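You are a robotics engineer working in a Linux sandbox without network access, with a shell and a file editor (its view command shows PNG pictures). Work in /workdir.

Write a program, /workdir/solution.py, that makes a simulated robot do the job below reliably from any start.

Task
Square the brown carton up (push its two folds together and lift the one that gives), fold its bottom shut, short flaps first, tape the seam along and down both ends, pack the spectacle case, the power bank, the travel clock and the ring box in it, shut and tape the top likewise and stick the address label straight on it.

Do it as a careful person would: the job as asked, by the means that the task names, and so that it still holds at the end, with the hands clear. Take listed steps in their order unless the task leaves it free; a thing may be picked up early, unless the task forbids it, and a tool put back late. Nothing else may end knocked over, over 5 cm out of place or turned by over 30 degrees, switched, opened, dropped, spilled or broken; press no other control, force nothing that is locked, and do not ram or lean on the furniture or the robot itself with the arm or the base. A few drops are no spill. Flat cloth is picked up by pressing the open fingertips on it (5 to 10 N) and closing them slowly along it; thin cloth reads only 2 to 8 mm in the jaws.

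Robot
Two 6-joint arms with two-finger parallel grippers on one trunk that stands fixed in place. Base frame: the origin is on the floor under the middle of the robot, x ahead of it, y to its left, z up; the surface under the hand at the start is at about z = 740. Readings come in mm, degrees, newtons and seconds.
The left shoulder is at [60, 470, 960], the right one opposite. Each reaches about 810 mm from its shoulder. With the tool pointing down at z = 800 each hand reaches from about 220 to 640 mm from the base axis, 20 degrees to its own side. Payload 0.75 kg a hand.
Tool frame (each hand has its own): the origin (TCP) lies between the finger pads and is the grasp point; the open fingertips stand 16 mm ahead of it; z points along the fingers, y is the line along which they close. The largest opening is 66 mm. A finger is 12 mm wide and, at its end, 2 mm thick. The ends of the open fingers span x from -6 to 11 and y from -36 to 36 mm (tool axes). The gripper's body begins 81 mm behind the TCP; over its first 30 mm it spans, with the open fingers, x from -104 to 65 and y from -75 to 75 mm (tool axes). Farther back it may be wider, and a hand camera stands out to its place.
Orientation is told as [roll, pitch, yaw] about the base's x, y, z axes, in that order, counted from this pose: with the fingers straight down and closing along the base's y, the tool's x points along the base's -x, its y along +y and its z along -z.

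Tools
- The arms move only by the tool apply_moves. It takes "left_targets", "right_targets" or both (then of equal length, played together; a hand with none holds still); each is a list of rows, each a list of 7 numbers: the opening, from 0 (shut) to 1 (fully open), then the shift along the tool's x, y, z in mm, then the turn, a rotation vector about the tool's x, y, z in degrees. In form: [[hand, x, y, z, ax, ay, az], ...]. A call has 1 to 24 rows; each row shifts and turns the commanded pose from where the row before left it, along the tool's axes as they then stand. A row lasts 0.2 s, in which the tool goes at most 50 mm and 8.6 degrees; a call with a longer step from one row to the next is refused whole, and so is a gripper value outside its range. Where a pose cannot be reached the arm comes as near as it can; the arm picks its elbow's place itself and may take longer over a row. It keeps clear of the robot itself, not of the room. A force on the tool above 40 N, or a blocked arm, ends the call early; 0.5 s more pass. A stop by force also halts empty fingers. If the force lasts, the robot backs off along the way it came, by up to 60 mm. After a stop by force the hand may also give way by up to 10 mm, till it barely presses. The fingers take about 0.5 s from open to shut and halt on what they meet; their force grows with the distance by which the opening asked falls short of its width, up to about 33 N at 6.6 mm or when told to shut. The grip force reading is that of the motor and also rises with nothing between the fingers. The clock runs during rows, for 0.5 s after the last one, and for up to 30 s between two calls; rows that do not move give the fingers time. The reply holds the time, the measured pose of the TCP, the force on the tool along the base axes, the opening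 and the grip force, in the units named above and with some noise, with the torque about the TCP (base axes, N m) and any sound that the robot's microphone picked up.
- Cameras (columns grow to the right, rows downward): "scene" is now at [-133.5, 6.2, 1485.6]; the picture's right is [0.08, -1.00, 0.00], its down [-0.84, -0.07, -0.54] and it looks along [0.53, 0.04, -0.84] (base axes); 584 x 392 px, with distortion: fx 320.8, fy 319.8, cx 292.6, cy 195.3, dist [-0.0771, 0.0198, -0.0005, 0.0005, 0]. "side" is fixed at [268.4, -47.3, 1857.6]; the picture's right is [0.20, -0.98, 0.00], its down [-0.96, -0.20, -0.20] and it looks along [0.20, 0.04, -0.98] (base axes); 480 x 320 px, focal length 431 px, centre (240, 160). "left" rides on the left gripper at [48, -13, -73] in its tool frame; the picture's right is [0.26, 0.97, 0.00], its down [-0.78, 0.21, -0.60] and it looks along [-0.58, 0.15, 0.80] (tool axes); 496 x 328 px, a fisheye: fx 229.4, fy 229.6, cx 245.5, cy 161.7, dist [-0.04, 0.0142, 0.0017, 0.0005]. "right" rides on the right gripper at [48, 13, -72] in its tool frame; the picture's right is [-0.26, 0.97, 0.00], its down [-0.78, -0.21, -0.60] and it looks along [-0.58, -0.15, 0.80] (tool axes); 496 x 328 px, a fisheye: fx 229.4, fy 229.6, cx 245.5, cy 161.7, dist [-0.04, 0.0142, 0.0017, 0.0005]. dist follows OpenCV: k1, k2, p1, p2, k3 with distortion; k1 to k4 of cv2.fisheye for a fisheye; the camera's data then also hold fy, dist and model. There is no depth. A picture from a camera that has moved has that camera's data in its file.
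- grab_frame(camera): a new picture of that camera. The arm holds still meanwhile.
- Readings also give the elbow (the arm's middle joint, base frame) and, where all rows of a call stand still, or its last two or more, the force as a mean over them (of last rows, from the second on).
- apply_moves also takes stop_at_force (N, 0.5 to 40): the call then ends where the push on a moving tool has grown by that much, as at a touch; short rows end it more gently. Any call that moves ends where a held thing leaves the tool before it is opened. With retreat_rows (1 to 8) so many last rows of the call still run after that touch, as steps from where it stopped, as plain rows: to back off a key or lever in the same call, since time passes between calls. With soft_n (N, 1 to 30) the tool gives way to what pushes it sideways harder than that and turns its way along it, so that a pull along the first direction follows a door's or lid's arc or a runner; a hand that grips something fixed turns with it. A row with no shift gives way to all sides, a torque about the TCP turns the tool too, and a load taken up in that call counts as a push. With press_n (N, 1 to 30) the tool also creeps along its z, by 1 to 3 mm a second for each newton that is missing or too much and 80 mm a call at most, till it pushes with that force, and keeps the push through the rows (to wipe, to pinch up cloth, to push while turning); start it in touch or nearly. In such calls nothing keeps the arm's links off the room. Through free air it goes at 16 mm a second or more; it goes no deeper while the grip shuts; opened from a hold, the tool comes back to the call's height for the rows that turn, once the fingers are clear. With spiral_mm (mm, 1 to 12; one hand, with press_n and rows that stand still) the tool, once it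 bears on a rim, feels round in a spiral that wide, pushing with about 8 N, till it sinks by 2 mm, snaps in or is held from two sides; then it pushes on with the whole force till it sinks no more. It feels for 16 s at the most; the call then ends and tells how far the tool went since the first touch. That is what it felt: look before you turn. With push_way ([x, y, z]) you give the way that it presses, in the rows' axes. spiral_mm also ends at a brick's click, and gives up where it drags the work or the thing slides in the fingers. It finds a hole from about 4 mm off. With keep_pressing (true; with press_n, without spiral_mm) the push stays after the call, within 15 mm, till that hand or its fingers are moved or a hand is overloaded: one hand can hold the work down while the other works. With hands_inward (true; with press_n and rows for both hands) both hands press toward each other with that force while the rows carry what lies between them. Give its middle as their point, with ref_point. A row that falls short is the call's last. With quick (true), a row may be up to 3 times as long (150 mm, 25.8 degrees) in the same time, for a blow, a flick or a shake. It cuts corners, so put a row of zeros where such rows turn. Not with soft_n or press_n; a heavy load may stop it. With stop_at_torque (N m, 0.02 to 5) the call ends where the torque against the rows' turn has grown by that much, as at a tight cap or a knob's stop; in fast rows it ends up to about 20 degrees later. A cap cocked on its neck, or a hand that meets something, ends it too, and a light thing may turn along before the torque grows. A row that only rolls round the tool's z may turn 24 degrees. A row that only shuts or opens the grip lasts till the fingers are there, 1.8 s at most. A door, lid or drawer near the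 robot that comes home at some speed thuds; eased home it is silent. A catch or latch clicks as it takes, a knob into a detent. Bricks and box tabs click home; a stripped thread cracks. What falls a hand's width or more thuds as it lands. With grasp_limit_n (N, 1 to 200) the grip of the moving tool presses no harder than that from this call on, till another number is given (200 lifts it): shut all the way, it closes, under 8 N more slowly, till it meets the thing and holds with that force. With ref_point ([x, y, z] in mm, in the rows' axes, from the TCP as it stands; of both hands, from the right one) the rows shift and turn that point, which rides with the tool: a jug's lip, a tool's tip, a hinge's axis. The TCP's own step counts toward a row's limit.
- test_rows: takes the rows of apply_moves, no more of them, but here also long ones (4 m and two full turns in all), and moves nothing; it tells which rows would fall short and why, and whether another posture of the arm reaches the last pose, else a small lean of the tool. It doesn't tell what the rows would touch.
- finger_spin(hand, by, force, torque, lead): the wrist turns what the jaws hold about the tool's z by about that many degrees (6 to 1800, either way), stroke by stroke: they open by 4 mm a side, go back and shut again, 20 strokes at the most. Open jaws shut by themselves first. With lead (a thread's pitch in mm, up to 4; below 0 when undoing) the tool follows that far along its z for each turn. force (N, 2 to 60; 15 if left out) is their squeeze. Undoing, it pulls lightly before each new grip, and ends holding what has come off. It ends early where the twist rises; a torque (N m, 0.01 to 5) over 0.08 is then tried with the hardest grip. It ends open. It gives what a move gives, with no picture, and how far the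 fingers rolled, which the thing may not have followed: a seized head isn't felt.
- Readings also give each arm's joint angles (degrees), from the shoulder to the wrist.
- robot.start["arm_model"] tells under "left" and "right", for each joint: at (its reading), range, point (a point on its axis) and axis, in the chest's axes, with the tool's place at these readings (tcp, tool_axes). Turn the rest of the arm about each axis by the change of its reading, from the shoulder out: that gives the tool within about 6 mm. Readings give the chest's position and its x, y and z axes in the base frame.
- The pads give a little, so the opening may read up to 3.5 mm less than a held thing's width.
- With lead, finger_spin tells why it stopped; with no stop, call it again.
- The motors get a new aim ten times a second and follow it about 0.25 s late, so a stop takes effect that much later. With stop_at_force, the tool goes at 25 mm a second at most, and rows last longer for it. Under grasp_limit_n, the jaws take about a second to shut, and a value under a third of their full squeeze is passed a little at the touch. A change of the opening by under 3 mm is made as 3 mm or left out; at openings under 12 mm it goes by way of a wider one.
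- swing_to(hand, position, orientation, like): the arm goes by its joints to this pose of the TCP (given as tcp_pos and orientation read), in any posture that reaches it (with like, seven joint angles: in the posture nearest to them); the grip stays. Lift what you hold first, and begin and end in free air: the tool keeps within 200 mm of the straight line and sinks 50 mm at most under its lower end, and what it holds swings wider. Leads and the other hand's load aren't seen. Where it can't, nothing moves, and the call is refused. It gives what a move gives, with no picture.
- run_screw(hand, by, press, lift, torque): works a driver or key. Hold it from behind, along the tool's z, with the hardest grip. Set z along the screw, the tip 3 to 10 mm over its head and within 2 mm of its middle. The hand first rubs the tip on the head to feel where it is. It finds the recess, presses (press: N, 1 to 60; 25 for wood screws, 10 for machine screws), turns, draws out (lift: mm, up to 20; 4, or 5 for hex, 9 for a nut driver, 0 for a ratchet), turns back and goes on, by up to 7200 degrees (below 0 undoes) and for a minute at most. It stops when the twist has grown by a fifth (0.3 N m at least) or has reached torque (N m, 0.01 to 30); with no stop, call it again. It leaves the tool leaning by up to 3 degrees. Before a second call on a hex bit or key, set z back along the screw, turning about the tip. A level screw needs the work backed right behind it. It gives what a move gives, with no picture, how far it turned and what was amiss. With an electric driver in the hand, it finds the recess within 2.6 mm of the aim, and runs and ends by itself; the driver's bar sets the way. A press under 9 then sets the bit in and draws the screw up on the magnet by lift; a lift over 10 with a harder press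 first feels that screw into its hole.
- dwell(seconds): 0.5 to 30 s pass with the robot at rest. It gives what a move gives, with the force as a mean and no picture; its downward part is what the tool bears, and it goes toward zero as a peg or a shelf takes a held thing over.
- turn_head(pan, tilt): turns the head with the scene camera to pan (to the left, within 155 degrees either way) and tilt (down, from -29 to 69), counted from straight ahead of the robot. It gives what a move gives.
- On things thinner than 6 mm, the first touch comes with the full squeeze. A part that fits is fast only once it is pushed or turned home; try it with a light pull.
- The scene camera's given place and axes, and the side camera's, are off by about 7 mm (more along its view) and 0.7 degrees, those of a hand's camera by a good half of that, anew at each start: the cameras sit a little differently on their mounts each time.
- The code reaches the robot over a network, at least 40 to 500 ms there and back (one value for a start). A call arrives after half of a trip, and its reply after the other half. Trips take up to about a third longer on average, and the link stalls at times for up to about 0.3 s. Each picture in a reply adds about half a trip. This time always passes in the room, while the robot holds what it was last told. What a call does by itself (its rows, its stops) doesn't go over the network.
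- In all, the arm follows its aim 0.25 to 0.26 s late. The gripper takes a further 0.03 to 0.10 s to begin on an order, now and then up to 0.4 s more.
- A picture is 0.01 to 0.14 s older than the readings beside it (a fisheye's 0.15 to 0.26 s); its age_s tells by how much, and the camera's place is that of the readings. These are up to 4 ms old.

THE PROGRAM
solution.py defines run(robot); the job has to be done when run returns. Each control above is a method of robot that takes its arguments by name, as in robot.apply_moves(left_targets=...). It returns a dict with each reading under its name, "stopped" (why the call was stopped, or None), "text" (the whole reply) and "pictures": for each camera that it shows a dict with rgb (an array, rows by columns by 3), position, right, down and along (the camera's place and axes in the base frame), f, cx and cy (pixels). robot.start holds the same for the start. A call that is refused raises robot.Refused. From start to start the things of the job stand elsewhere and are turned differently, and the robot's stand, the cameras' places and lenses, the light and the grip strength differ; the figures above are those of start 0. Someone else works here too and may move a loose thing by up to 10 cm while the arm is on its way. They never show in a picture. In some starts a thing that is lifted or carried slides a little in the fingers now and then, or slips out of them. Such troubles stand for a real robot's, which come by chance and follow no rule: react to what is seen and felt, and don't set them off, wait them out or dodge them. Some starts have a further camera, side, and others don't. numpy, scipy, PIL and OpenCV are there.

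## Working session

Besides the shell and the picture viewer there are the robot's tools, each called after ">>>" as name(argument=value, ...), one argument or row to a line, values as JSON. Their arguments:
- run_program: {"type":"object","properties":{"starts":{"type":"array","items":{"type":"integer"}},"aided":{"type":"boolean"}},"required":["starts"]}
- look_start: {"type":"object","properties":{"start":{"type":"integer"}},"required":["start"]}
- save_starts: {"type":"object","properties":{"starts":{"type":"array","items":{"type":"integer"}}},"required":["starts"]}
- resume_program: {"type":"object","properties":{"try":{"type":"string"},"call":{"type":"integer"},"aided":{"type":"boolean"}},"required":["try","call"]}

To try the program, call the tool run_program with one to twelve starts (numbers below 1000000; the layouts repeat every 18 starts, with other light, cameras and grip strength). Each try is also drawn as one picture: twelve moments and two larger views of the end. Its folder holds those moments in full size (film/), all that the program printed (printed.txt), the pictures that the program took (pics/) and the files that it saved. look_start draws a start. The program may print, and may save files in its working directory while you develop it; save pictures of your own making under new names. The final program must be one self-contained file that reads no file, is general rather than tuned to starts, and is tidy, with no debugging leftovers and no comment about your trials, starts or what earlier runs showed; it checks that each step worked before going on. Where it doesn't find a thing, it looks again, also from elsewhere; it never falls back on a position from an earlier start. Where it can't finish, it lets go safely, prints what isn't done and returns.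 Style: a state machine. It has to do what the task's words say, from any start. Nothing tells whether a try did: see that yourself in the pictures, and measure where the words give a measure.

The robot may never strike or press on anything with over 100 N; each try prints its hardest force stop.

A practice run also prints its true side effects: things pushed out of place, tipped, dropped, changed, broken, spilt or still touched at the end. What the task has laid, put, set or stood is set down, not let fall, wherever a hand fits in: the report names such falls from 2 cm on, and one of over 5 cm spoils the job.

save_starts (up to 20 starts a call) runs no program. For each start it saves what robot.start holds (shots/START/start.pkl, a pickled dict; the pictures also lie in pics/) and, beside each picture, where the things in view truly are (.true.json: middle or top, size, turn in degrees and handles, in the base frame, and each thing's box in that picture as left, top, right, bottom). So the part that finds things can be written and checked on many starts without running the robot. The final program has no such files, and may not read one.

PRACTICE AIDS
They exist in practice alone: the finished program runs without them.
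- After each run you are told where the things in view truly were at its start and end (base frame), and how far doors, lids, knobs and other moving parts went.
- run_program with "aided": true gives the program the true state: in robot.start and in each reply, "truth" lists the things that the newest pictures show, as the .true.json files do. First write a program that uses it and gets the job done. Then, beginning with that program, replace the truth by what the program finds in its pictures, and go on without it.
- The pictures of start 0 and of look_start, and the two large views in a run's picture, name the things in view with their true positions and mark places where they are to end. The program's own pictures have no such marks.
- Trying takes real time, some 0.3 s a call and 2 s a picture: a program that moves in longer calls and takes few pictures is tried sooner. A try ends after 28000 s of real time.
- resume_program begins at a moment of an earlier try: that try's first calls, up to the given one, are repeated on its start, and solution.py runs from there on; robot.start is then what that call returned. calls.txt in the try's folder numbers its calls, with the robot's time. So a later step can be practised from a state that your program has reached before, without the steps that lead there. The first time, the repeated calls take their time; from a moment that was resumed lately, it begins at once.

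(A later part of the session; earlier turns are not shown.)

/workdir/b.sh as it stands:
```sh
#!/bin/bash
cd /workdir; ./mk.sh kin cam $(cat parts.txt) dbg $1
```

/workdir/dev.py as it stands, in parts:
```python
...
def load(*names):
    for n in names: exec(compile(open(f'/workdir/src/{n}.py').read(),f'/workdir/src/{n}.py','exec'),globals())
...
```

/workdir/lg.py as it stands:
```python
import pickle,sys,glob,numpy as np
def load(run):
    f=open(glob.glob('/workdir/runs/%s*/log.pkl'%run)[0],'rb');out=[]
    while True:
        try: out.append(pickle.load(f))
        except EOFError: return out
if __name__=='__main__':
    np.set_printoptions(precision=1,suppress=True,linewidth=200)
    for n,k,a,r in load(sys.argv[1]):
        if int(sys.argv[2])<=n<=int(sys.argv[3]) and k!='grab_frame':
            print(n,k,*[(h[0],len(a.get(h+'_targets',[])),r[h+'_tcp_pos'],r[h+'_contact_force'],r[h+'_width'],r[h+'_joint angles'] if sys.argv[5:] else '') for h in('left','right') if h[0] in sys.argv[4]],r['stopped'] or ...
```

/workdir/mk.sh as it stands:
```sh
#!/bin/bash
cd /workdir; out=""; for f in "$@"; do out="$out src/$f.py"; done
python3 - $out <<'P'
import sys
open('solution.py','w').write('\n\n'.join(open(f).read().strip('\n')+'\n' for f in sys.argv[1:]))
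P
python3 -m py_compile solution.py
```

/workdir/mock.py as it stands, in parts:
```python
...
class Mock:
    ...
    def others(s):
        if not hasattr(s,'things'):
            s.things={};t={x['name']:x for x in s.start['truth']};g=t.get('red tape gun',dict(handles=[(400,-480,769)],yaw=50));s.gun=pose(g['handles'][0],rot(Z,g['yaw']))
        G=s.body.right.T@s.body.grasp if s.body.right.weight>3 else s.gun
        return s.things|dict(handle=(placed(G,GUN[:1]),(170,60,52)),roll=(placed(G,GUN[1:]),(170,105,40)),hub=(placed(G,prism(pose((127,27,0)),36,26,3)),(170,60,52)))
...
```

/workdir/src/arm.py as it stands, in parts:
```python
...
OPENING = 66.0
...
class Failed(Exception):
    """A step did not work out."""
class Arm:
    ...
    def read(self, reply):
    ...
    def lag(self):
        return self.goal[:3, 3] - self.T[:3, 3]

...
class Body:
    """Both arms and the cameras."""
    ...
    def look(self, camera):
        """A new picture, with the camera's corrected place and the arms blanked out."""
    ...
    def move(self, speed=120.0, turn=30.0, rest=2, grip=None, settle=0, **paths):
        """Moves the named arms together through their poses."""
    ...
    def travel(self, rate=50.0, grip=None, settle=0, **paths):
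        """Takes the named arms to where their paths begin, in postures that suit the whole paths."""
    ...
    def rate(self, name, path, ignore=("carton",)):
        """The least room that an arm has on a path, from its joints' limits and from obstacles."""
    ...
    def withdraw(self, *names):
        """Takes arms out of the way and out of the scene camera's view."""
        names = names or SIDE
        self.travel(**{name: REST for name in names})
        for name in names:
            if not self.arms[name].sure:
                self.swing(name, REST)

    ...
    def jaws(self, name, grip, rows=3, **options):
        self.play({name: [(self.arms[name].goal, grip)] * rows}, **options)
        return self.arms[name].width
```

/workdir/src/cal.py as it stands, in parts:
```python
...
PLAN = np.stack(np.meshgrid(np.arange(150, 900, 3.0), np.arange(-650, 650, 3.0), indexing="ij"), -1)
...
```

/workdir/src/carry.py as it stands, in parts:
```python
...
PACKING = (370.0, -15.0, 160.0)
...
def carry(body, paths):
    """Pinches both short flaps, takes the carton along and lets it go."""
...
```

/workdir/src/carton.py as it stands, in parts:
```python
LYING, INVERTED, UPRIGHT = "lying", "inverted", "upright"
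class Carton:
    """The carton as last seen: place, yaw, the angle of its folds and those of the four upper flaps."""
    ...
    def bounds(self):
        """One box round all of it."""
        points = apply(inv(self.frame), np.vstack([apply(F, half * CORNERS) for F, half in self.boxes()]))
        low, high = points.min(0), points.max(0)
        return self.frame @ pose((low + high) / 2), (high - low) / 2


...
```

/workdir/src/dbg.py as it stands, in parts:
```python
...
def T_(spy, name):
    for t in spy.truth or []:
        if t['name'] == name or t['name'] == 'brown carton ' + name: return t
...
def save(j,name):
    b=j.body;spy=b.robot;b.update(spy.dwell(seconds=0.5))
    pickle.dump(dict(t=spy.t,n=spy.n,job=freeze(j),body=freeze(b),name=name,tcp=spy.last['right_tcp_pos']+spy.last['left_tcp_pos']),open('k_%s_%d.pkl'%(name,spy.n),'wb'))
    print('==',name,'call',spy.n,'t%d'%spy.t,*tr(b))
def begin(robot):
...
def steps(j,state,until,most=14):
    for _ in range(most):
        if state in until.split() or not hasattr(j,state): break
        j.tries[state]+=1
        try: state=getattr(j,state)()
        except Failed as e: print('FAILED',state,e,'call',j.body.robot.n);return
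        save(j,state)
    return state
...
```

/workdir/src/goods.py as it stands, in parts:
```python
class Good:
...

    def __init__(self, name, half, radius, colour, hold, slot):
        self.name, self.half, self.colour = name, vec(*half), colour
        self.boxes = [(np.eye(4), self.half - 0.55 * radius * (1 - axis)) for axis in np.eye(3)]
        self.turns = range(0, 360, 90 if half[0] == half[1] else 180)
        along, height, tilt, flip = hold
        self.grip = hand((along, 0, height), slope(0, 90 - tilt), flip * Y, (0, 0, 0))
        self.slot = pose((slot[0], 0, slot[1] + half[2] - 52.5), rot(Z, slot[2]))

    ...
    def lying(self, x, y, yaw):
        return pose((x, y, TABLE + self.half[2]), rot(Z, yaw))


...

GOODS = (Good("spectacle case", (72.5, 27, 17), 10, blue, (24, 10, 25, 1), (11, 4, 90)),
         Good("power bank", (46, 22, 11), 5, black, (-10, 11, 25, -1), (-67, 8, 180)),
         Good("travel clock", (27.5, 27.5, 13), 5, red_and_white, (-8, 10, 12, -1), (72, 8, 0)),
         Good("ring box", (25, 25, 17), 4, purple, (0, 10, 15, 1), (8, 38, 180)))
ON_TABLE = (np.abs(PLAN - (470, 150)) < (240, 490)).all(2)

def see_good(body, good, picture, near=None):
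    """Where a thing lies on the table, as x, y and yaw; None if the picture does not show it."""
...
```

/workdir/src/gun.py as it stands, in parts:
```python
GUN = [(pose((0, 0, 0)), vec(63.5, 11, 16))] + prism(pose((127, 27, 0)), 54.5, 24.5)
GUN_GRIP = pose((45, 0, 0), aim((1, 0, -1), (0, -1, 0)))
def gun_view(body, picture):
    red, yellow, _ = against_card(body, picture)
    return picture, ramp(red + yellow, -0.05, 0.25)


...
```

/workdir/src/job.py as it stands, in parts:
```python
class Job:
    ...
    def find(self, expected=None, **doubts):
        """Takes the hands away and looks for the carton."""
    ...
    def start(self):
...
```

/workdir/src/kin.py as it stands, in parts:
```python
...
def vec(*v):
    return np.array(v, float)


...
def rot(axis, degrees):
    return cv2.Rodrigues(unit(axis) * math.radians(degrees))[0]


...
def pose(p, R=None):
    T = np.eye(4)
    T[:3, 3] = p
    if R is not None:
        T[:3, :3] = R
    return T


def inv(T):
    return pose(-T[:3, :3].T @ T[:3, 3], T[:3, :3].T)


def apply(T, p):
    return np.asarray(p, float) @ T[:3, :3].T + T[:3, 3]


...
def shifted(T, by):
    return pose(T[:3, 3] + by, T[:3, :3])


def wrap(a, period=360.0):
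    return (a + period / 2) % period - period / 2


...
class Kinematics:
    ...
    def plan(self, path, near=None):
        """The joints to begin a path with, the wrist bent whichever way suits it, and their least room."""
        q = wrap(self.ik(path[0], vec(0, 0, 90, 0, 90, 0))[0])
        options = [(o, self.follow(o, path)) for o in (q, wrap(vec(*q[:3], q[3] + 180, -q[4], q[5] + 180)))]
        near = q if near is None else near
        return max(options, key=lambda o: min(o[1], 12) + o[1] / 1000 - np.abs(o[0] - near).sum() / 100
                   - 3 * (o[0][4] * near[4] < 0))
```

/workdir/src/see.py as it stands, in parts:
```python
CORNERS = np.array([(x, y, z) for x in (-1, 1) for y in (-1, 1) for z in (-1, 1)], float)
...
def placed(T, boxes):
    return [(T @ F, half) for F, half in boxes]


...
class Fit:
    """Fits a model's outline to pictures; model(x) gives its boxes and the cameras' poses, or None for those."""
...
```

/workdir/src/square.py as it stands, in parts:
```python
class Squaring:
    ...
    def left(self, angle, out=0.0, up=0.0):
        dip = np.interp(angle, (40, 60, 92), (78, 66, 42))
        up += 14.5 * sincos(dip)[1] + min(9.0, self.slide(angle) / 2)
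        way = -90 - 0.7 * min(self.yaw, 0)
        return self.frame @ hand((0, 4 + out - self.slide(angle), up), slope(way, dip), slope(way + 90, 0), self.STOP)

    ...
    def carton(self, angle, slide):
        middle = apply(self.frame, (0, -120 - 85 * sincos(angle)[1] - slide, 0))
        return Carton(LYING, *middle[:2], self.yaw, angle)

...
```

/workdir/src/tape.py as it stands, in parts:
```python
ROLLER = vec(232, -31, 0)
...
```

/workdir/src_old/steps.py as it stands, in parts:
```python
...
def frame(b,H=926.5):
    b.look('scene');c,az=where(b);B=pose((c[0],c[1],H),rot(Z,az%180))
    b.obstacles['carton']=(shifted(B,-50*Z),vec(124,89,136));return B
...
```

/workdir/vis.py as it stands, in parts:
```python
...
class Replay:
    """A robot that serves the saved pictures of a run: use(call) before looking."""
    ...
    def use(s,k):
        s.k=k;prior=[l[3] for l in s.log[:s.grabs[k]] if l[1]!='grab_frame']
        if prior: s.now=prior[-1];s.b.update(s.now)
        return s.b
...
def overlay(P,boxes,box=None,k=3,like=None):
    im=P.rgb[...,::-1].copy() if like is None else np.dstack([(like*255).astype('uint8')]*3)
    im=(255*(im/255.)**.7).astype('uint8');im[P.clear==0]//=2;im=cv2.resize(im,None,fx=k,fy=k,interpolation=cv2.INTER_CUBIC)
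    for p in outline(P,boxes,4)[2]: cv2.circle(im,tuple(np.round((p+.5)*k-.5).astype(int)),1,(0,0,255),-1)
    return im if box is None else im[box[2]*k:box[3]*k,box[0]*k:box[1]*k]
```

```bash
cd /workdir; cat >> src/goods.py <<'EOF'


class Packing:
    """The left hand takes one thing from the table and sets it down in its slot."""

    def __init__(self, body, good):
        self.body, self.good, self.arm = body, good, body.left
        self.grip, self.place = good.grip, None

    def over(self, place, back=0.0):
        return self.good.lying(*place) @ self.good.grip @ pose(-back * Z)

    def way_down(self, carton):
        """The hand's poses from above the flaps down to the slot."""
        slot = carton.frame @ self.good.slot
        inward = -9 * np.sign(self.good.slot[0, 3]) * (abs(self.good.slot[0, 3]) > 30) * carton.frame[:3, 0]
        top = carton.middle[2] + 158 + self.good.half[2] - slot[2, 3]
        return [shifted(slot, by) @ self.grip for by in (inward + top * Z, inward + 75 * Z, 45 * Z, 12 * Z, -2 * Z)]

    def rating(self, place, way_down):
        path = [self.over(place, 100), self.over(place, 12)]
        onward = self.arm.kin.plan(path + way_down)[1]
        return min(self.body.rate("left", path, ("goods", self.good.name)), 20) + np.clip(onward, -5, 5)

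    def take(self, place, carton):
        body, good, arm = self.body, self.good, self.arm
        way_down = self.way_down(carton)
        place = max((place + (0, 0, turn) for turn in good.turns), key=lambda p: self.rating(p, way_down))
        print('  rating', round(self.rating(place, way_down)), round(arm.kin.plan(way_down)[1]))
        arm.carry()
        body.travel(grip={"left": 1}, left=[self.over(place, 100), self.over(place)])
        for back, limit in ((100, 30), (45, 12)):
            body.move(left=self.over(place, back), speed=60)
            seen = see_good(body, good, body.look("left"), place)
            if seen is not None:
                seen[2] = place[2] + wrap(seen[2] - place[2], good.turns[1])
            if seen is None or np.linalg.norm(seen - place) > limit:
                raise Failed("the %s was moved" % good.name)
            place = seen
        self.place = place
        body.move(left=self.over(place, 34), speed=40, settle=1.2)
        body.move(left=self.over(place, 10), speed=25, rest=0)
        body.move(left=self.over(place), speed=8)
        body.jaws("left", 0, 5); print('  w', arm.width, arm.lag().round())
        arm.carry(good.weight, inv(good.grip)[:3, 3], [apply(inv(good.grip), good.half * CORNERS)])
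        if self.holds():
            body.move(left=shifted(arm.goal, 22 * Z), speed=25, rest=4)
        if self.holds():
            body.move(left=shifted(arm.goal, 50 * Z), speed=50)

    def holds(self):
        return abs(self.arm.width - 2 * self.good.half[1]) < 6

    def see_grip(self):
        """Finds how the thing sits in the jaws, in which it may have slid."""
        body, good, arm = self.body, self.good, self.arm
        arm.held = []
        view = good.view(body, body.look("left"))

        def seat(x):
            return pose((x[0], 0, x[1]), rot(Y, x[2])) @ inv(good.grip)

        fit = Fit(lambda x: (placed(arm.T @ seat(x), good.boxes), None), [view], (0, 0, 0), (3, 2, 4), (24, 12, 6, 3))
        print('  seat', fit.x.round(1), fit.doubt.round(1), '%.2f/%d' % (fit.share, fit.agreed))
        arm.held = [apply(inv(self.grip), good.half * CORNERS)]

    def set_down(self, carton):
        body, arm = self.body, self.arm
        top, *way, near, down = self.way_down(carton)
        body.move(left=top, speed=40, settle=2)
        for T in way + [near]:
            body.move(left=T, speed=45, settle=2 * (T is not near)); print('   lag', arm.lag().round(1), end='')
            if np.linalg.norm(arm.lag()) > 7 or not self.holds():
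                body.move(left=top, speed=45)
                raise Failed("the %s did not go down freely" % self.good.name)
        body.move(left=down, speed=8); print('   lag', arm.lag().round(1))
        arm.carry()
        body.jaws("left", min(1.0, (2 * self.good.half[1] + 10) / OPENING), 4)
        body.move(left=[near, *way[::-1], top], speed=60)
EOF
python3 - <<'EOF'
import re
s=open('/workdir/src/goods.py').read()
s=s.replace('''def __init__(self, name, half, radius, colour, hold, slot):
        self.name, self.half, self.colour = name, vec(*half), colour''','''def __init__(self, name, half, radius, weight, colour, hold, slot):
        self.name, self.half, self.weight, self.colour = name, vec(*half), weight, colour''')
s=s.replace('10, blue','10, 0.8, blue').replace('5, black','5, 1.2, black').replace('5, red_and','5, 0.6, red_and').replace('4, purple','4, 0.4, purple')
s=s.replace('ON_TABLE = (np.abs(PLAN - (470, 150)) < (240, 490)).all(2)','ON_TABLE = (np.abs(PLAN - (470, 330)) < (260, 310)).all(2)')
open('/workdir/src/goods.py','w').write(s)
EOF
cat layouts.py | head -20; cat dev.py | head -20
cat > a1.py <<'EOF'
from vis import *
from layouts import truth
import mock
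EOF
cat > a1.py <<'EOF'
from vis import *
import pickle,json
def truth(i):
    t=json.load(open(f'/workdir/shots/{i}/pics/000_scene.true.json'))
    if isinstance(t,dict): t=[v for v in t.values() if isinstance(v,list)][0]
    return {x['name']:x for x in t}
class R: start=pickle.load(open('shots/0/start.pkl','rb'))
b=Body(R)
for pl in (PACKING,(391,-14,168)):
    c=Carton(UPRIGHT,*pl)
    print([round(b.left.kin.plan(Packing(b,g).way_down(c))[1]) for g in GOODS])
c=Carton(UPRIGHT,*PACKING);b.obstacles['carton']=c.bounds()
print([k for k in truth(0)])
for i in (0,1,2,3,4,5,9,11,12,13,15,16):
    t=truth(i);out=[];P={}
    for g in GOODS:
        m=[v for k,v in t.items() if g.name.split()[-1] in k and 'carton' not in k]
        if not m: continue
        m=m[0];P[g]=vec(*(m.get('centre') or m['top'])[:2],m['yaw']);b.obstacles[g.name]=(g.lying(*P[g]),g.half)
    for g in P:
        w=Packing(b,g);out.append(sorted(round(w.rating(P[g]+(0,0,k),w.way_down(c))) for k in g.turns)[::-1]);del b.obstacles[g.name]
    print(i,out)
EOF
python3 a1.py
```

```text
from chk import *
def truth(i):
    t={}
    for f in glob.glob(f'/workdir/shots/{i}/pics/*.true.json'):
        d=json.load(open(f));d=d if isinstance(d,list) else [v for v in d.values() if isinstance(v,list)][0]
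        t.update({x['name']:x for x in d})
    return t
if __name__=='__main__':
  ims=[];s=.42
  px=lambda p:np.round(np.c_[(620-p[:,1])*s,(860-p[:,0])*s]).astype(np.int32)
  for i in(0,1,2,3,4,5,9,11,12,13,15,16):
    t=truth(i);im=np.full((int(680*s),int(1280*s),3),60,np.uint8)
    for x in range(200,900,100):
        for y in range(-600,700,100): cv2.circle(im,tuple(px(vec(x,y)[None])[0]),1+(y==0),(160,160,160),-1)
    def rect(c,yaw,a,b,col): cv2.polylines(im,[px(vec(*c[:2])+(vec((1,1),(1,-1),(-1,-1),(-1,1))*(a/2,b/2))@rot(Z,yaw)[:2,:2].T)],True,col,1,cv2.LINE_AA)
    f=true_flat(list(t.values()));rect(f,f[2],272,410,(80,170,230));line='%d flat %s'%(i,f.round())
    for n,col in(('spectacle case',(255,120,0)),('power bank',(0,0,0)),('travel clock',(0,0,255)),('ring box',(255,0,200)),('address label',(255,255,255))):
        if n in t: rect(t[n]['centre'],t[n]['yaw'],*t[n]['size'][:2],col)
    g=t.get('red tape gun')
    if g:
import sys,pickle,json,glob
def load(*names):
    for n in names: exec(compile(open(f'/workdir/src/{n}.py').read(),f'/workdir/src/{n}.py','exec'),globals())
load('kin','cam')
from mont import mont
np.set_printoptions(precision=2,suppress=True,linewidth=220)
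def loadpic(f):
    d=json.load(open(f.replace('.png','.json')));d['rgb']=cv2.imread(f)[:,:,::-1].copy();return d
def draw(im,P,pts,col,T=None,s=1,closed=True):
    pts=np.asarray(pts,float);n=len(pts)
    for i in range(n if closed else n-1):
        uv=P.project(np.linspace(pts[i],pts[(i+1)%n],12),T)
        cv2.polylines(im,[np.round(((uv+.5)*s-.5)*16).clip(-1e6,1e6).astype(np.int32)],False,col,1,cv2.LINE_AA,4)
def ortho(P,z,x0=0,x1=1000,y0=-750,y1=650,s=0.7,grid=100):
    yy,xx=np.meshgrid(np.arange(y1,y0,-1/s),np.arange(x1,x0,-1/s))
    uv=P.project(np.stack([xx,yy,np.full_like(xx,z)],-1).reshape(-1,3)).reshape(xx.shape+(2,)).astype(np.float32)
    im=cv2.remap(P.rgb[:,:,::-1],uv[...,0],uv[...,1],cv2.INTER_CUBIC);im=(255*(im/255.)**.7).astype(np.uint8)
    if grid:
      for x in range(-(-x0//grid)*grid,x1,grid):
        cv2.putText(im,str(x),(0,int((x1-x)*s)+3),0,.35,(0,255,0))
[18, 14, 3, 24]
[17, 11, -8, 20]
['brown carton', 'spectacle case', 'brown carton inside', 'power bank', 'travel clock', 'ring box', 'address label', 'brown carton front bottom flap', 'brown carton back bottom flap', 'brown carton left bottom flap', 'brown carton back wall', 'brown carton left wall', 'brown carton front top flap', 'brown carton left top flap', 'brown carton back top flap', 'red tape gun']
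0 [[25, 15], [15, 12], [23, 23, 23, 21], [25, 25, 25, 25]]
1 [[25, 23], [25, 15], [23, 23, 23, 23], [25, 25, 16, 13]]
2 [[25, 25], [25, 15], [23, 23, 17, 10], [25, 25, 20, -12]]
3 [[25, 25], [15, -42], [23, 23, 22, 18], [25, 25, 25, -8]]
4 [[23, 20], [25, -12], [23, 23, 23, 19], [25, 19, 17, -48]]
5 [[25, 15], [22, 15], [23, 23, 23, 23], [23, 20, -45, -59]]
9 [[25, 25], [25, 15], [23, 23, 23, 19], [25, 25, 8, -7]]
11 [[25, 25], [15, -9], [23, 23, 23, 23], [25, 25, 25, 10]]
12 [[15, 11], [25, 15], [23, 23, 23, 23], [25, 17, 14, -56]]
13 [[7, -5], [9, -99], [23, 23, 23, 16], [25, 25, 25, 25]]
15 [[25, 25], [25, 15], [23, 23, 23, -1], [23, 21, -44, -54]]
16 [[19, 16], [20, 15], [23, 23, 23, 23], [25, 25, 23, 6]]
```

```bash
cd /workdir; python3 - <<'EOF'
s=open('/workdir/src/goods.py').read()
a=s.index('        top = carton.middle[2] + 158');b=s.index('    def rating')
s=s[:a]+'''        top = slot[:3, 3] + inward + (carton.middle[2] + 162 + self.good.half[2] - slot[2, 3]) * Z
        lean = rot(np.cross(Z, self.arm.kin.shoulder - top), 12)
        below = [shifted(slot, by) for by in (inward + 115 * Z, 45 * Z, 12 * Z, -2 * Z)]
        return [T @ self.grip for T in [pose(top, lean @ slot[:3, :3])] + below]

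'''+s[b:]
open('/workdir/src/goods.py','w').write(s)
EOF
python3 a1.py | head -2
cat > src/e37.py <<'EOF'
def run(robot):
    j,s=begin(robot);b=j.body;c=j.carton
    if type(robot).__name__=='Mock':
        robot.others();t={x['name']:x for x in robot.start['truth']}
        for g,col in zip(GOODS,((30,45,110),(32,32,34),(170,40,40),(80,35,110))): robot.things[g.name]=(placed(g.lying(*t[g.name]['centre'][:2],t[g.name]['yaw']),g.boxes),col)
    for g in GOODS:
        P=b.look('scene');x=see_good(b,g,P);w=Packing(b,g)
        if type(robot).__name__=='Mock': robot.held=2*g.half[1]
        w.take(x,c);print(T_(b.robot,g.name))
        if not w.holds(): return
        b.travel(rate=40,left=w.way_down(c));w.see_grip()
        w.set_down(c);b.look('left')
        b.withdraw();save(j,'packed_'+g.name.split()[0])
    c=j.find();b.look('scene');save(j,'bench')
EOF
./b.sh e37; time python3 mock.py 082_start12 322
```

```text
[18, 14, 14, 24]
[17, 11, 11, 20]
resumed 082_start12/k_pack_322.pkl 0.5
  spect scene [349.9 266.  163. ] 0.87 1.00/28
  rating 15 18
  spect left [346.3 266.2 163.3] 0.85 0.98/52
  spect left [344.8 266.5 163.7] 0.87 0.56/44
  w 54.0 [0. 0. 0.]
{'name': 'spectacle case', 'centre': [350.0, 266.0, 757.0], 'size': [145.0, 54.0, 34.0], 'yaw': -17.0, 'tilt': 0, 'foot_top_z': [740.0, 774.0], 'box': [224, 192, 262, 233]}
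  seat [0. 0. 0.] [3. 2. 4.] 0.00/0
   lag [0.2 0.1 0. ]   lag [ 0.1  0.1 -0. ]   lag [ 0.2  0.1 -0. ]   lag [0.3 0.1 0.1]
== packed_spectacle call 354 t862 2 ([353, 62, 742], -79, 0)
  power scene [437.9 388.  113.8] 0.95 1.00/30
  rating 25 11
  power left [437.3 387.4 114. ] 0.97 0.93/37
  power left [437.  388.1 114.1] 0.98 0.81/48
  w 44.0 [-0.  0. -0.]
{'name': 'power bank', 'centre': [438.0, 388.0, 751.0], 'size': [92.0, 44.0, 22.0], 'yaw': -66.0, 'tilt': 0, 'foot_top_z': [740.0, 762.0], 'box': [202, 177, 231, 194]}
  seat [0. 0. 0.] [3. 2. 4.] 0.00/0
   lag [0.1 0.  0. ]   lag [ 0.3 -0.2  0.5]   lag [0.2 0.2 0. ]   lag [0.4 0.  0.2]
== packed_power call 385 t915 2 ([353, 62, 742], -79, 0)
  trave scene [487.1 260.9  -6.1] 0.90 1.00/17
  rating 25 11
  trave left [486.5 260.6  83. ] 0.99 1.00/32
  trave left [486.4 260.4  83.2] 0.99 0.56/28
  w 55.0 [0. 0. 0.]
{'name': 'travel clock', 'centre': [487.0, 261.0, 753.0], 'size': [55.0, 55.0, 26.0], 'yaw': 83.0, 'tilt': 0, 'foot_top_z': [740.0, 766.0], 'box': [247, 170, 268, 188]}
  seat [0. 0. 0.] [3. 2. 4.] 0.00/0
   lag [ 0.2  0.1 -0. ]   lag [ 0.1  0.1 -0. ]   lag [ 0.3  0.1 -0. ]   lag [ 0.3  0.2 -0. ]
== packed_travel call 416 t973 2 ([353, 62, 742], -79, 0)
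  ring  scene [608.  308.4  -7.3] 0.73 1.00/22
  rating 25 21
  ring  left [606.8 308.4 -11.8] 0.99 0.93/39
  ring  left [606.8 309.1 -11.1] 0.99 0.52/31
  w 50.0 [0. 0. 0.]
{'name': 'ring box', 'centre': [609.0, 309.0, 757.0], 'size': [50.0, 50.0, 34.0], 'yaw': 79.0, 'tilt': 0, 'foot_top_z': [740.0, 774.0], 'box': [244, 144, 263, 161]}
  seat [0. 0. 0.] [3. 2. 4.] 0.00/0
   lag [0.1 0.  0. ]   lag [ 0.1  0.1 -0. ]   lag [ 0.2  0.1 -0. ]   lag [ 0.3  0.2 -0. ]
== packed_ring call 445 t1021 2 ([353, 62, 742], -79, 0)
  see 391 -14 168 91 1.00/106
== bench call 448 t1021 2 ([353, 62, 742], -79, 0)
mock done t=1022 calls=128
real	0m43.748s
user	0m57.201s
sys	0m5.660s
```

>>> resume_program(
  try="082_start12",
  call=322,
  aided=true,
)

```text
start 12: the program ran to its end; ended at 1127 s after 150 calls; force stops 0; side effects: none; picture: runs/083_start12/film.png
truly, at the start (base frame, mm): brown carton middle [353.0, 62.0, 742.0], turned -79.0 degrees; spectacle case middle [350.0, 266.0, 757.0], turned -17.0 degrees; brown carton inside top [309.0, 54.0, 828.0], turned -79.0 degrees; power bank middle [438.0, 388.0, 751.0], turned -66.0 degrees; travel clock middle [487.0, 261.0, 753.0], turned 83.0 degrees; ring box middle [609.0, 309.0, 757.0], turned 79.0 degrees; address label middle [725.0, -362.0, 815.0], turned -100.0 degrees; brown carton back bottom flap middle [293.0, -122.0, 752.0], turned to 0.0 degrees (shut 90.0, open 0.0); brown carton front bottom flap middle [261.0, 45.0, 742.0], turned to 0.0 degrees (shut 90.0, open 0.0); brown carton back wall middle [385.0, -105.0, 752.0], turned to 178.0 degrees (shut 90.0, open 0.0); brown carton left bottom flap middle [258.0, 80.0, 749.0], turned to 0.0 degrees (shut 90.0, open 0.0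); brown carton left wall middle [347.0, 97.0, 749.0], turned to 2.0 degrees (shut 90.0, open 0.0); brown carton back top flap middle [477.0, -87.0, 752.0], turned to 0.0 degrees (shut 90.0, open 0.0); brown carton front top flap middle [445.0, 80.0, 742.0], turned to 0.0 degrees (shut 90.0, open 0.0); brown carton left top flap middle [435.0, 113.0, 749.0], turned to 0.0 degrees (shut 90.0, open 0.0); red tape gun middle [503.0, -365.0, 769.0], turned 50.0 degrees
truly, at the end (base frame, mm): brown carton middle [367.0, -102.0, 792.0], turned 168.0 degrees; spectacle case middle [379.0, -12.0, 762.0], turned -103.0 degrees; power bank middle [452.0, -28.0, 758.0], turned 168.0 degrees; travel clock middle [316.0, -1.0, 760.0], turned -102.0 degrees; ring box middle [380.0, -14.0, 796.0], turned 79.0 degrees; address label middle [725.0, -362.0, 815.0], turned -100.0 degrees
truly, parts that move: brown carton back bottom flap turns from 90 (shut) to 0 (open) degrees: 0 at the start, 0 to 90.2 on the way, 90 at the end; brown carton front bottom flap turns from 90 (shut) to 0 (open) degrees: 0 at the start, 0 to 90.2 on the way, 90 at the end; brown carton back wall turns from 90 (shut) to 0 (open) degrees: 178 at the start, 90.1 to 178 on the way, 90.1 at the end; brown carton left bottom flap turns from 90 (shut) to 0 (open) degrees: 0 at the start, 0 to 89.9 on the way, 89.8 at the end; brown carton left wall turns from 90 (shut) to 0 (open) degrees: 2 at the start, 2 to 89.9 on the way, 89.9 at the end; brown carton back top flap turns from 90 (shut) to 0 (open) degrees: 0 at the start, -0.5 to 1.4 on the way, -0.5 at the end; brown carton front top flap turns from 90 (shut) to 0 (open) degrees: 0 at the start, 0 to 0.4 on the way, 0.4 at the end; brown carton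 left top flap turns from 90 (shut) to 0 (open) degrees: 0 at the start, 0 to 0 on the way, -0 at the end
resumed 082_start12/k_pack_322.pkl 0.4
  spect scene [351.3 267.9 165.7] 0.95 0.79/22
  rating 17 18
  spect left [348.  268.  165.6] 0.89 0.44/24
  spect left [356.5 265.7 166. ] 0.91 0.25/20
  w 53.4 [-0. -1.  1.]
{'name': 'spectacle case', 'centre': [347.0, 267.0, 828.0], 'size': [145.0, 54.0, 34.0], 'yaw': -16.0, 'tilt': 0, 'foot_top_z': [811.0, 846.0]}
  seat [-0.8  2.6  1.5] [0.7 0.4 0.1] 0.85/45
   lag [ 0.4 -0.8  0.6]   lag [ 0.8 -0.   0.3]   lag [ 0.8 -0.2  0.2]   lag [-0.9  2.  -5.1]
== packed_spectacle call 358 t886  ([367, -102, 792], 168, 90)
  power scene [439.7 391.2 111.7] 0.94 0.97/29
  rating 25 11
  power left [440.3 389.3 113.8] 0.89 0.82/33
  power left [440.4 389.5 114.1] 0.94 0.84/49
  w 43.5 [-0.  1. -1.]
{'name': 'power bank', 'centre': [437.0, 388.0, 822.0], 'size': [92.0, 44.0, 22.0], 'yaw': -66.0, 'tilt': 1, 'foot_top_z': [810.0, 833.0]}
  seat [ 1.2  1.3 -3.2] [0.4 0.2 0.8] 0.88/42
   lag [-0.9 -1.3  1. ]   lag [-0.4  0.2  1.3]   lag [-1.3 -0.3 -2.6]   lag [-1.1  0.2 -2.8]
== packed_power call 396 t967  ([367, -102, 792], 168, 90)
  trave scene [489.3 266.2  -2.6] 0.93 0.70/14
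  rating 25 11
  trave left [491.9 262.6  82.8] 0.94 1.00/32
  trave left [491.8 262.7  82.9] 0.90 0.90/44
  w 54.2 [-1.  2. -0.]
{'name': 'travel clock', 'centre': [486.0, 262.0, 823.0], 'size': [55.0, 55.0, 26.0], 'yaw': 83.0, 'tilt': 0, 'foot_top_z': [810.0, 836.0]}
  seat [-1.4  0.2  2.5] [0.2 0.2 0.6] 0.79/46
   lag [-0.4 -0.5 -0.1]   lag [0.9 0.5 0.5]   lag [ 1.5 -0.7  1.8]   lag [ 1.3  0.4 -2.1]
== packed_travel call 432 t1048  ([367, -102, 792], 168, 90)
  ring  scene [613.2 311.6  -7.7] 0.86 0.95/20
  rating 25 21
  ring  left [611.4 310.1 -11. ] 0.99 0.95/39
  ring  left [611.6 310.2 -11.2] 0.98 0.93/55
  w 49.0 [-0. -1.  1.]
{'name': 'ring box', 'centre': [609.0, 309.0, 824.0], 'size': [50.0, 50.0, 34.0], 'yaw': 80.0, 'tilt': 0, 'foot_top_z': [807.0, 842.0]}
  seat [-0.7 -1.7  3. ] [0.1 0.3 0.8] 0.76/35
   lag [-0.4  0.5 -0.6]   lag [-0.3 -0.2  0.5]   lag [ 0.1  0.4 -5. ]   lag [-0.7  0.5 -4.1]
== packed_ring call 469 t1124  ([367, -102, 792], 168, 90)
  see 391 -14 168 92 0.78/94
== bench call 472 t1126  ([367, -102, 792], 168, 90)
```

```bash
cd /workdir; ls runs/083_start12/pics/*.png | xargs -n1 basename | tr '\n' ' '; cat > a1.py <<'EOF'
from vis import *
r=Replay('083');g=GOODS[0];ims=[]
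for k,x in ((1,(348,268,165.6)),(2,(348,268,165.6))):
    b=r.use(k);P=b.look('left');v=g.view(b,P);bx=placed(g.lying(*x),g.boxes)
    ims.append(np.vstack([overlay(P,bx,None,1),overlay(P,bx,None,1,v[1])]))
a=cv2.imread(r.files[19]);c=cv2.imread(r.files[-1])[60:388,50:546]
ims.append((255*(np.vstack([a,c])/255.)**.7).astype('uint8'))
cv2.imwrite('v/m.png',cv2.resize(np.hstack(ims),None,fx=.87,fy=.87,interpolation=cv2.INTER_AREA))
EOF
python3 a1.py
```

```text
378_scene.png 383_left.png 386_left.png 401_left.png 411_left.png 415_scene.png 419_left.png 422_left.png 435_left.png 450_left.png 454_scene.png 459_left.png 462_left.png 474_left.png 488_left.png 491_scene.png 495_left.png 498_left.png 510_left.png 526_left.png 529_scene.png 530_scene.png 
```

View /workdir/v/m.png

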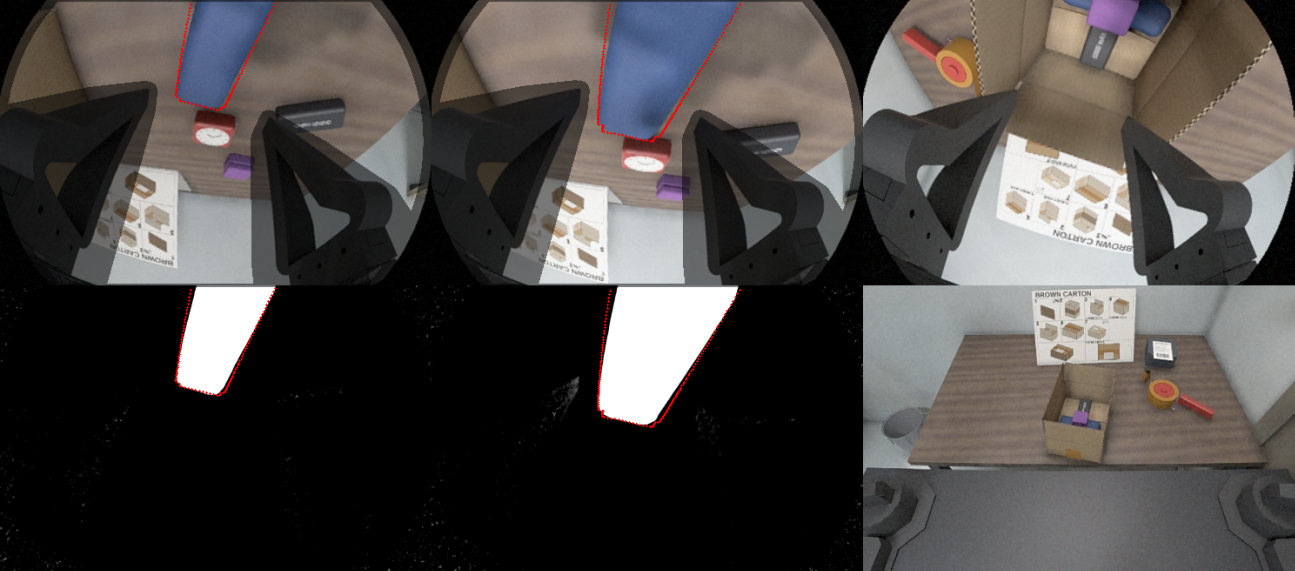

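```bash
cd /workdir; cat > a1.py <<'EOF'
from vis import *
r=Replay('083')
for gi,ks,x,rs in ((0,(1,2),(348,268,165.6),(10,13,16)),(1,(6,7),(440,389,114),(4,6,8)),(2,(11,12),(492,262,83),(4,6,8)),(3,(16,17),(611,310,-11),(3,5,7))):
  g=GOODS[gi];vs=[g.view(r.use(k),r.b.look('left')) for k in ks]
  for rad in rs:
    bx=[(np.eye(4), g.half - 0.55 * rad * (1 - axis)) for axis in np.eye(3)]
    f=Fit(lambda x:(placed(shifted(g.lying(*x[:3]),x[3]*Z),bx),None),vs,(*x,0),(6,6,5,4),(12,6,3,3))
    print(g.name,rad,f.x,round(f.share,2),np.median(abs(f.errors)).round(2))
EOF
python3 a1.py
```

```text
spectacle case 10 [357.8 265.9 163.4  -6.6] 0.93 0.29
spectacle case 13 [356.9 266.1 163.4  -4.9] 0.9 0.26
spectacle case 16 [355.7 266.5 163.4  -3.2] 0.86 0.24
power bank 4 [440.4 389.7 114.   -1.5] 0.87 0.22
power bank 6 [440.4 389.6 114.   -0.1] 0.78 0.23
power bank 8 [440.4 389.5 114.    1.1] 0.75 0.21
travel clock 4 [491.7 262.6  82.9  -2.3] 1.0 0.13
travel clock 6 [491.8 262.6  82.9  -1.1] 0.89 0.12
travel clock 8 [491.8 262.6  82.9   0.1] 0.82 0.12
ring box 3 [613.  310.1 -10.9  -2.5] 0.97 0.22
ring box 5 [611.9 310.3 -10.8  -0.7] 0.95 0.34
ring box 7 [610.9 310.4 -10.9   0.8] 0.87 0.36
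```

```bash
cd /workdir; python3 - <<'EOF'
s=open('/workdir/src/goods.py').read()
s=s.replace('(72.5, 27, 17), 10,','(72.5, 27, 17), 15,')
s=s.replace('''self.good.grip @ pose(-back * Z)''','''self.good.grip @ pose((max(0.0, 0.7 * back - 20), 0, -back))''')
s=s.replace('((100, 30), (45, 12))','((100, 30), (50, 12))').replace('self.over(place, 34)','self.over(place, 28)')
open('/workdir/src/goods.py','w').write(s)
EOF
cat > src/e38.py <<'EOF'
def run(robot):
    j,s=begin(robot);b=j.body;steps(j,s,'tape');b.look('scene')
EOF
./b.sh e38; python3 mock.py 083_start12 472 | tail -12
```

```text
== fold_short call 486 t1152 2 ([353, 62, 742], -79, 0)
  see 390 -52 150 92 0.98/62
#497 held [0 0 0] F[0 0 0] [0 0 0] F[0 0 0] 2 ([353, 62, 742], -79, 0)
short 0.003779758744866454
  see 390 -52 150 92 0 87 0 87 1.00/130
== fold_long call 503 t1196 2 ([353, 62, 742], -79, 0)
  see 390 -52 150 92 0.99/116
#515 held [0 0 0] F[0 0 0] [0 0 0] F[0 0 0] 2 ([353, 62, 742], -79, 0)
long -0.06713593009362737
  see 390 -52 150 92 53 88 53 87 1.00/125
== tape call 521 t1233 2 ([353, 62, 742], -79, 0)
mock done t=1234 calls=52
```

>>> resume_program(
  try="083_start12",
  call=472,
  aided=true,
)

```text
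start 12: the program ran to its end; ended at 1291 s after 69 calls; force stops 0; side effects: none; picture: runs/084_start12/film.png
truly, at the start (base frame, mm): brown carton middle [353.0, 62.0, 742.0], turned -79.0 degrees; spectacle case middle [350.0, 266.0, 757.0], turned -17.0 degrees; brown carton inside top [309.0, 54.0, 828.0], turned -79.0 degrees; power bank middle [438.0, 388.0, 751.0], turned -66.0 degrees; travel clock middle [487.0, 261.0, 753.0], turned 83.0 degrees; ring box middle [609.0, 309.0, 757.0], turned 79.0 degrees; address label middle [725.0, -362.0, 815.0], turned -100.0 degrees; brown carton back bottom flap middle [293.0, -122.0, 752.0], turned to 0.0 degrees (shut 90.0, open 0.0); brown carton front bottom flap middle [261.0, 45.0, 742.0], turned to 0.0 degrees (shut 90.0, open 0.0); brown carton back wall middle [385.0, -105.0, 752.0], turned to 178.0 degrees (shut 90.0, open 0.0); brown carton left bottom flap middle [258.0, 80.0, 749.0], turned to 0.0 degrees (shut 90.0, open 0.0); brown carton left wall middle [347.0, 97.0, 749.0], turned to 2.0 degrees (shut 90.0, open 0.0); brown carton back top flap middle [477.0, -87.0, 752.0], turned to 0.0 degrees (shut 90.0, open 0.0); brown carton front top flap middle [445.0, 80.0, 742.0], turned to 0.0 degrees (shut 90.0, open 0.0); brown carton left top flap middle [435.0, 113.0, 749.0], turned to 0.0 degrees (shut 90.0, open 0.0); red tape gun middle [503.0, -365.0, 769.0], turned 50.0 degrees
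truly, at the end (base frame, mm): brown carton middle [336.0, -134.0, 792.0], turned 149.0 degrees; spectacle case middle [377.0, -53.0, 762.0], turned -122.0 degrees; brown carton inside top [381.0, -60.0, 748.0], turned 149.0 degrees; power bank middle [441.0, -93.0, 758.0], turned 149.0 degrees; travel clock middle [321.0, -22.0, 760.0], turned -121.0 degrees; ring box middle [378.0, -56.0, 796.0], turned 60.0 degrees; address label middle [725.0, -362.0, 815.0], turned -100.0 degrees
truly, parts that move: brown carton back bottom flap turns from 90 (shut) to 0 (open) degrees: 0 at the start, 0 to 90.1 on the way, 90 at the end; brown carton front bottom flap turns from 90 (shut) to 0 (open) degrees: 0 at the start, 0 to 90.1 on the way, 90 at the end; brown carton back wall turns from 90 (shut) to 0 (open) degrees: 178 at the start, 90.1 to 178 on the way, 90.1 at the end; brown carton left bottom flap turns from 90 (shut) to 0 (open) degrees: 0 at the start, 0 to 89.8 on the way, 89.7 at the end; brown carton left wall turns from 90 (shut) to 0 (open) degrees: 2 at the start, 2 to 89.9 on the way, 89.9 at the end; brown carton back top flap turns from 90 (shut) to 0 (open) degrees: 0 at the start, -0.5 to 90.4 on the way, 53.4 at the end; brown carton front top flap turns from 90 (shut) to 0 (open) degrees: 0 at the start, 0 to 90.4 on the way, 53.5 at the end; brown carton left top flap turns from 90 (shut) to 0 (open) degrees: 0 at the start, -0.6 to 143.7 on the way, 87.6 at the end
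resumed 083_start12/k_bench_472.pkl 0.3
  rooms [(25, 0, 1), (23, -22, 1)]
  see 391 -15 168 93 0.75/55
  held 2.6 2.3
  see 388 -57 150 91 0.82/81
== bench call 491 t1168  ([339, -131, 792], 150, 90)
== fold_short call 492 t1170  ([339, -131, 792], 150, 90)
  see 387 -58 150 91 0.62/39
#510 held [ 0  4 -8] F[12 -6  7] [ 0 -3 -1] F[-9 11  5] 89.8  ([339, -132, 792], 150, 90)
short 5.963276155527299
  see 386 -61 149 90 -1 87 -2 87 0.77/94
== fold_long call 516 t1234  ([337, -134, 792], 148, 90)
  see 386 -61 149 90 0.79/92
#534 held [-2 -1 -5] F[-2  4 13] [ 1  1 -4] F[-3 -5 16] 89.9 ([336, -134, 792], 149, 90)
long 4.731736444775038
  see 386 -61 149 90 51 88 54 88 0.84/104
== tape call 540 t1290  ([336, -134, 792], 149, 90)
```

```bash
cd /workdir; cat > a1.py <<'EOF'
from vis import *
ims=[]
for run,ck,ks in (('073','073',(4,5)),('080','074',(1,))):
  r=Replay(run,ck);print([os.path.basename(f)[:-4] for f in r.files])
  for k in ks:
    b=r.use(k);a=b.right;a.held=[];P=b.look('right');v=gun_view(b,P)
    seat=lambda x:inv(GUN_GRIP)@pose((45,0,0))@pose((x[0],0,x[1]),rot(Y,x[2])@rot(Z,x[3]))@pose((-45,0,0))
    f=Fit(lambda x:(placed(a.T@seat(x),GUN),None),[v],(0,0,0,0),(4,4,4,1),(24,12,6,3))
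    print(f.x,f.doubt,round(f.share,2),f.agreed,apply(GUN_GRIP@seat(f.x),ROLLER))
    ims.append(overlay(P,placed(a.T@seat(f.x),GUN),None,1))
cv2.imwrite('v/m.png',cv2.resize(np.hstack(ims),None,fx=.87,fy=.87,interpolation=cv2.INTER_AREA))
print([l[3]['text'][-200:] for l in r.log if 'rip' in l[3]['text'].replace('grip','')][:1], [k for k in r.log[3][3]])
EOF
python3 a1.py
```

```text
['234_scene', '238_right', '241_right', '245_right', '248_right', '253_right', '259_right', '260_scene']
[-0.3 -1.8 -0.1  0.6] [0.1 0.6 0.4 0.1] 0.8 59 [232.  -29.2  -1.7]
[ 0.2 -2.6 -0.3  1.1] [0.2 0.6 0.4 0.1] 0.73 54 [232.8 -27.5  -1.5]
['314_scene', '326_right', '339_right', '343_scene']
[ 5.  -2.3  0.9 -2.4] [0.1 0.7 0.5 0.1] 0.67 51 [235.5 -38.7  -5.1]
["ts allow a turn about the tool's z of: [210.0, -130.0]\nchest position: [-0.1, -0.1, 959.9]\nchest axes: [[1.0, 0.0, 0.0], [0.0, 1.0, 0.0001], [0.0, -0.0001, 1.0]]\nhead pan, tilt: [0.0, 50.0]\nheard: rip"] ['stopped', 'text', 't', 'left_tcp_pos', 'left_orientation', 'left_contact_force', 'left_ft_torque', 'left_width', 'left_grip_force', 'left_joint angles', 'left_elbow', 'right_tcp_pos', 'right_orientation', 'right_contact_force', 'right_ft_torque', 'right_width', 'right_grip_force', 'right_joint angles', 'right_elbow', "left joints allow a turn about the tool's z of", "right joints allow a turn about the tool's z of", 'chest position', 'chest axes', 'head pan, tilt', 'left', 'right']
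```

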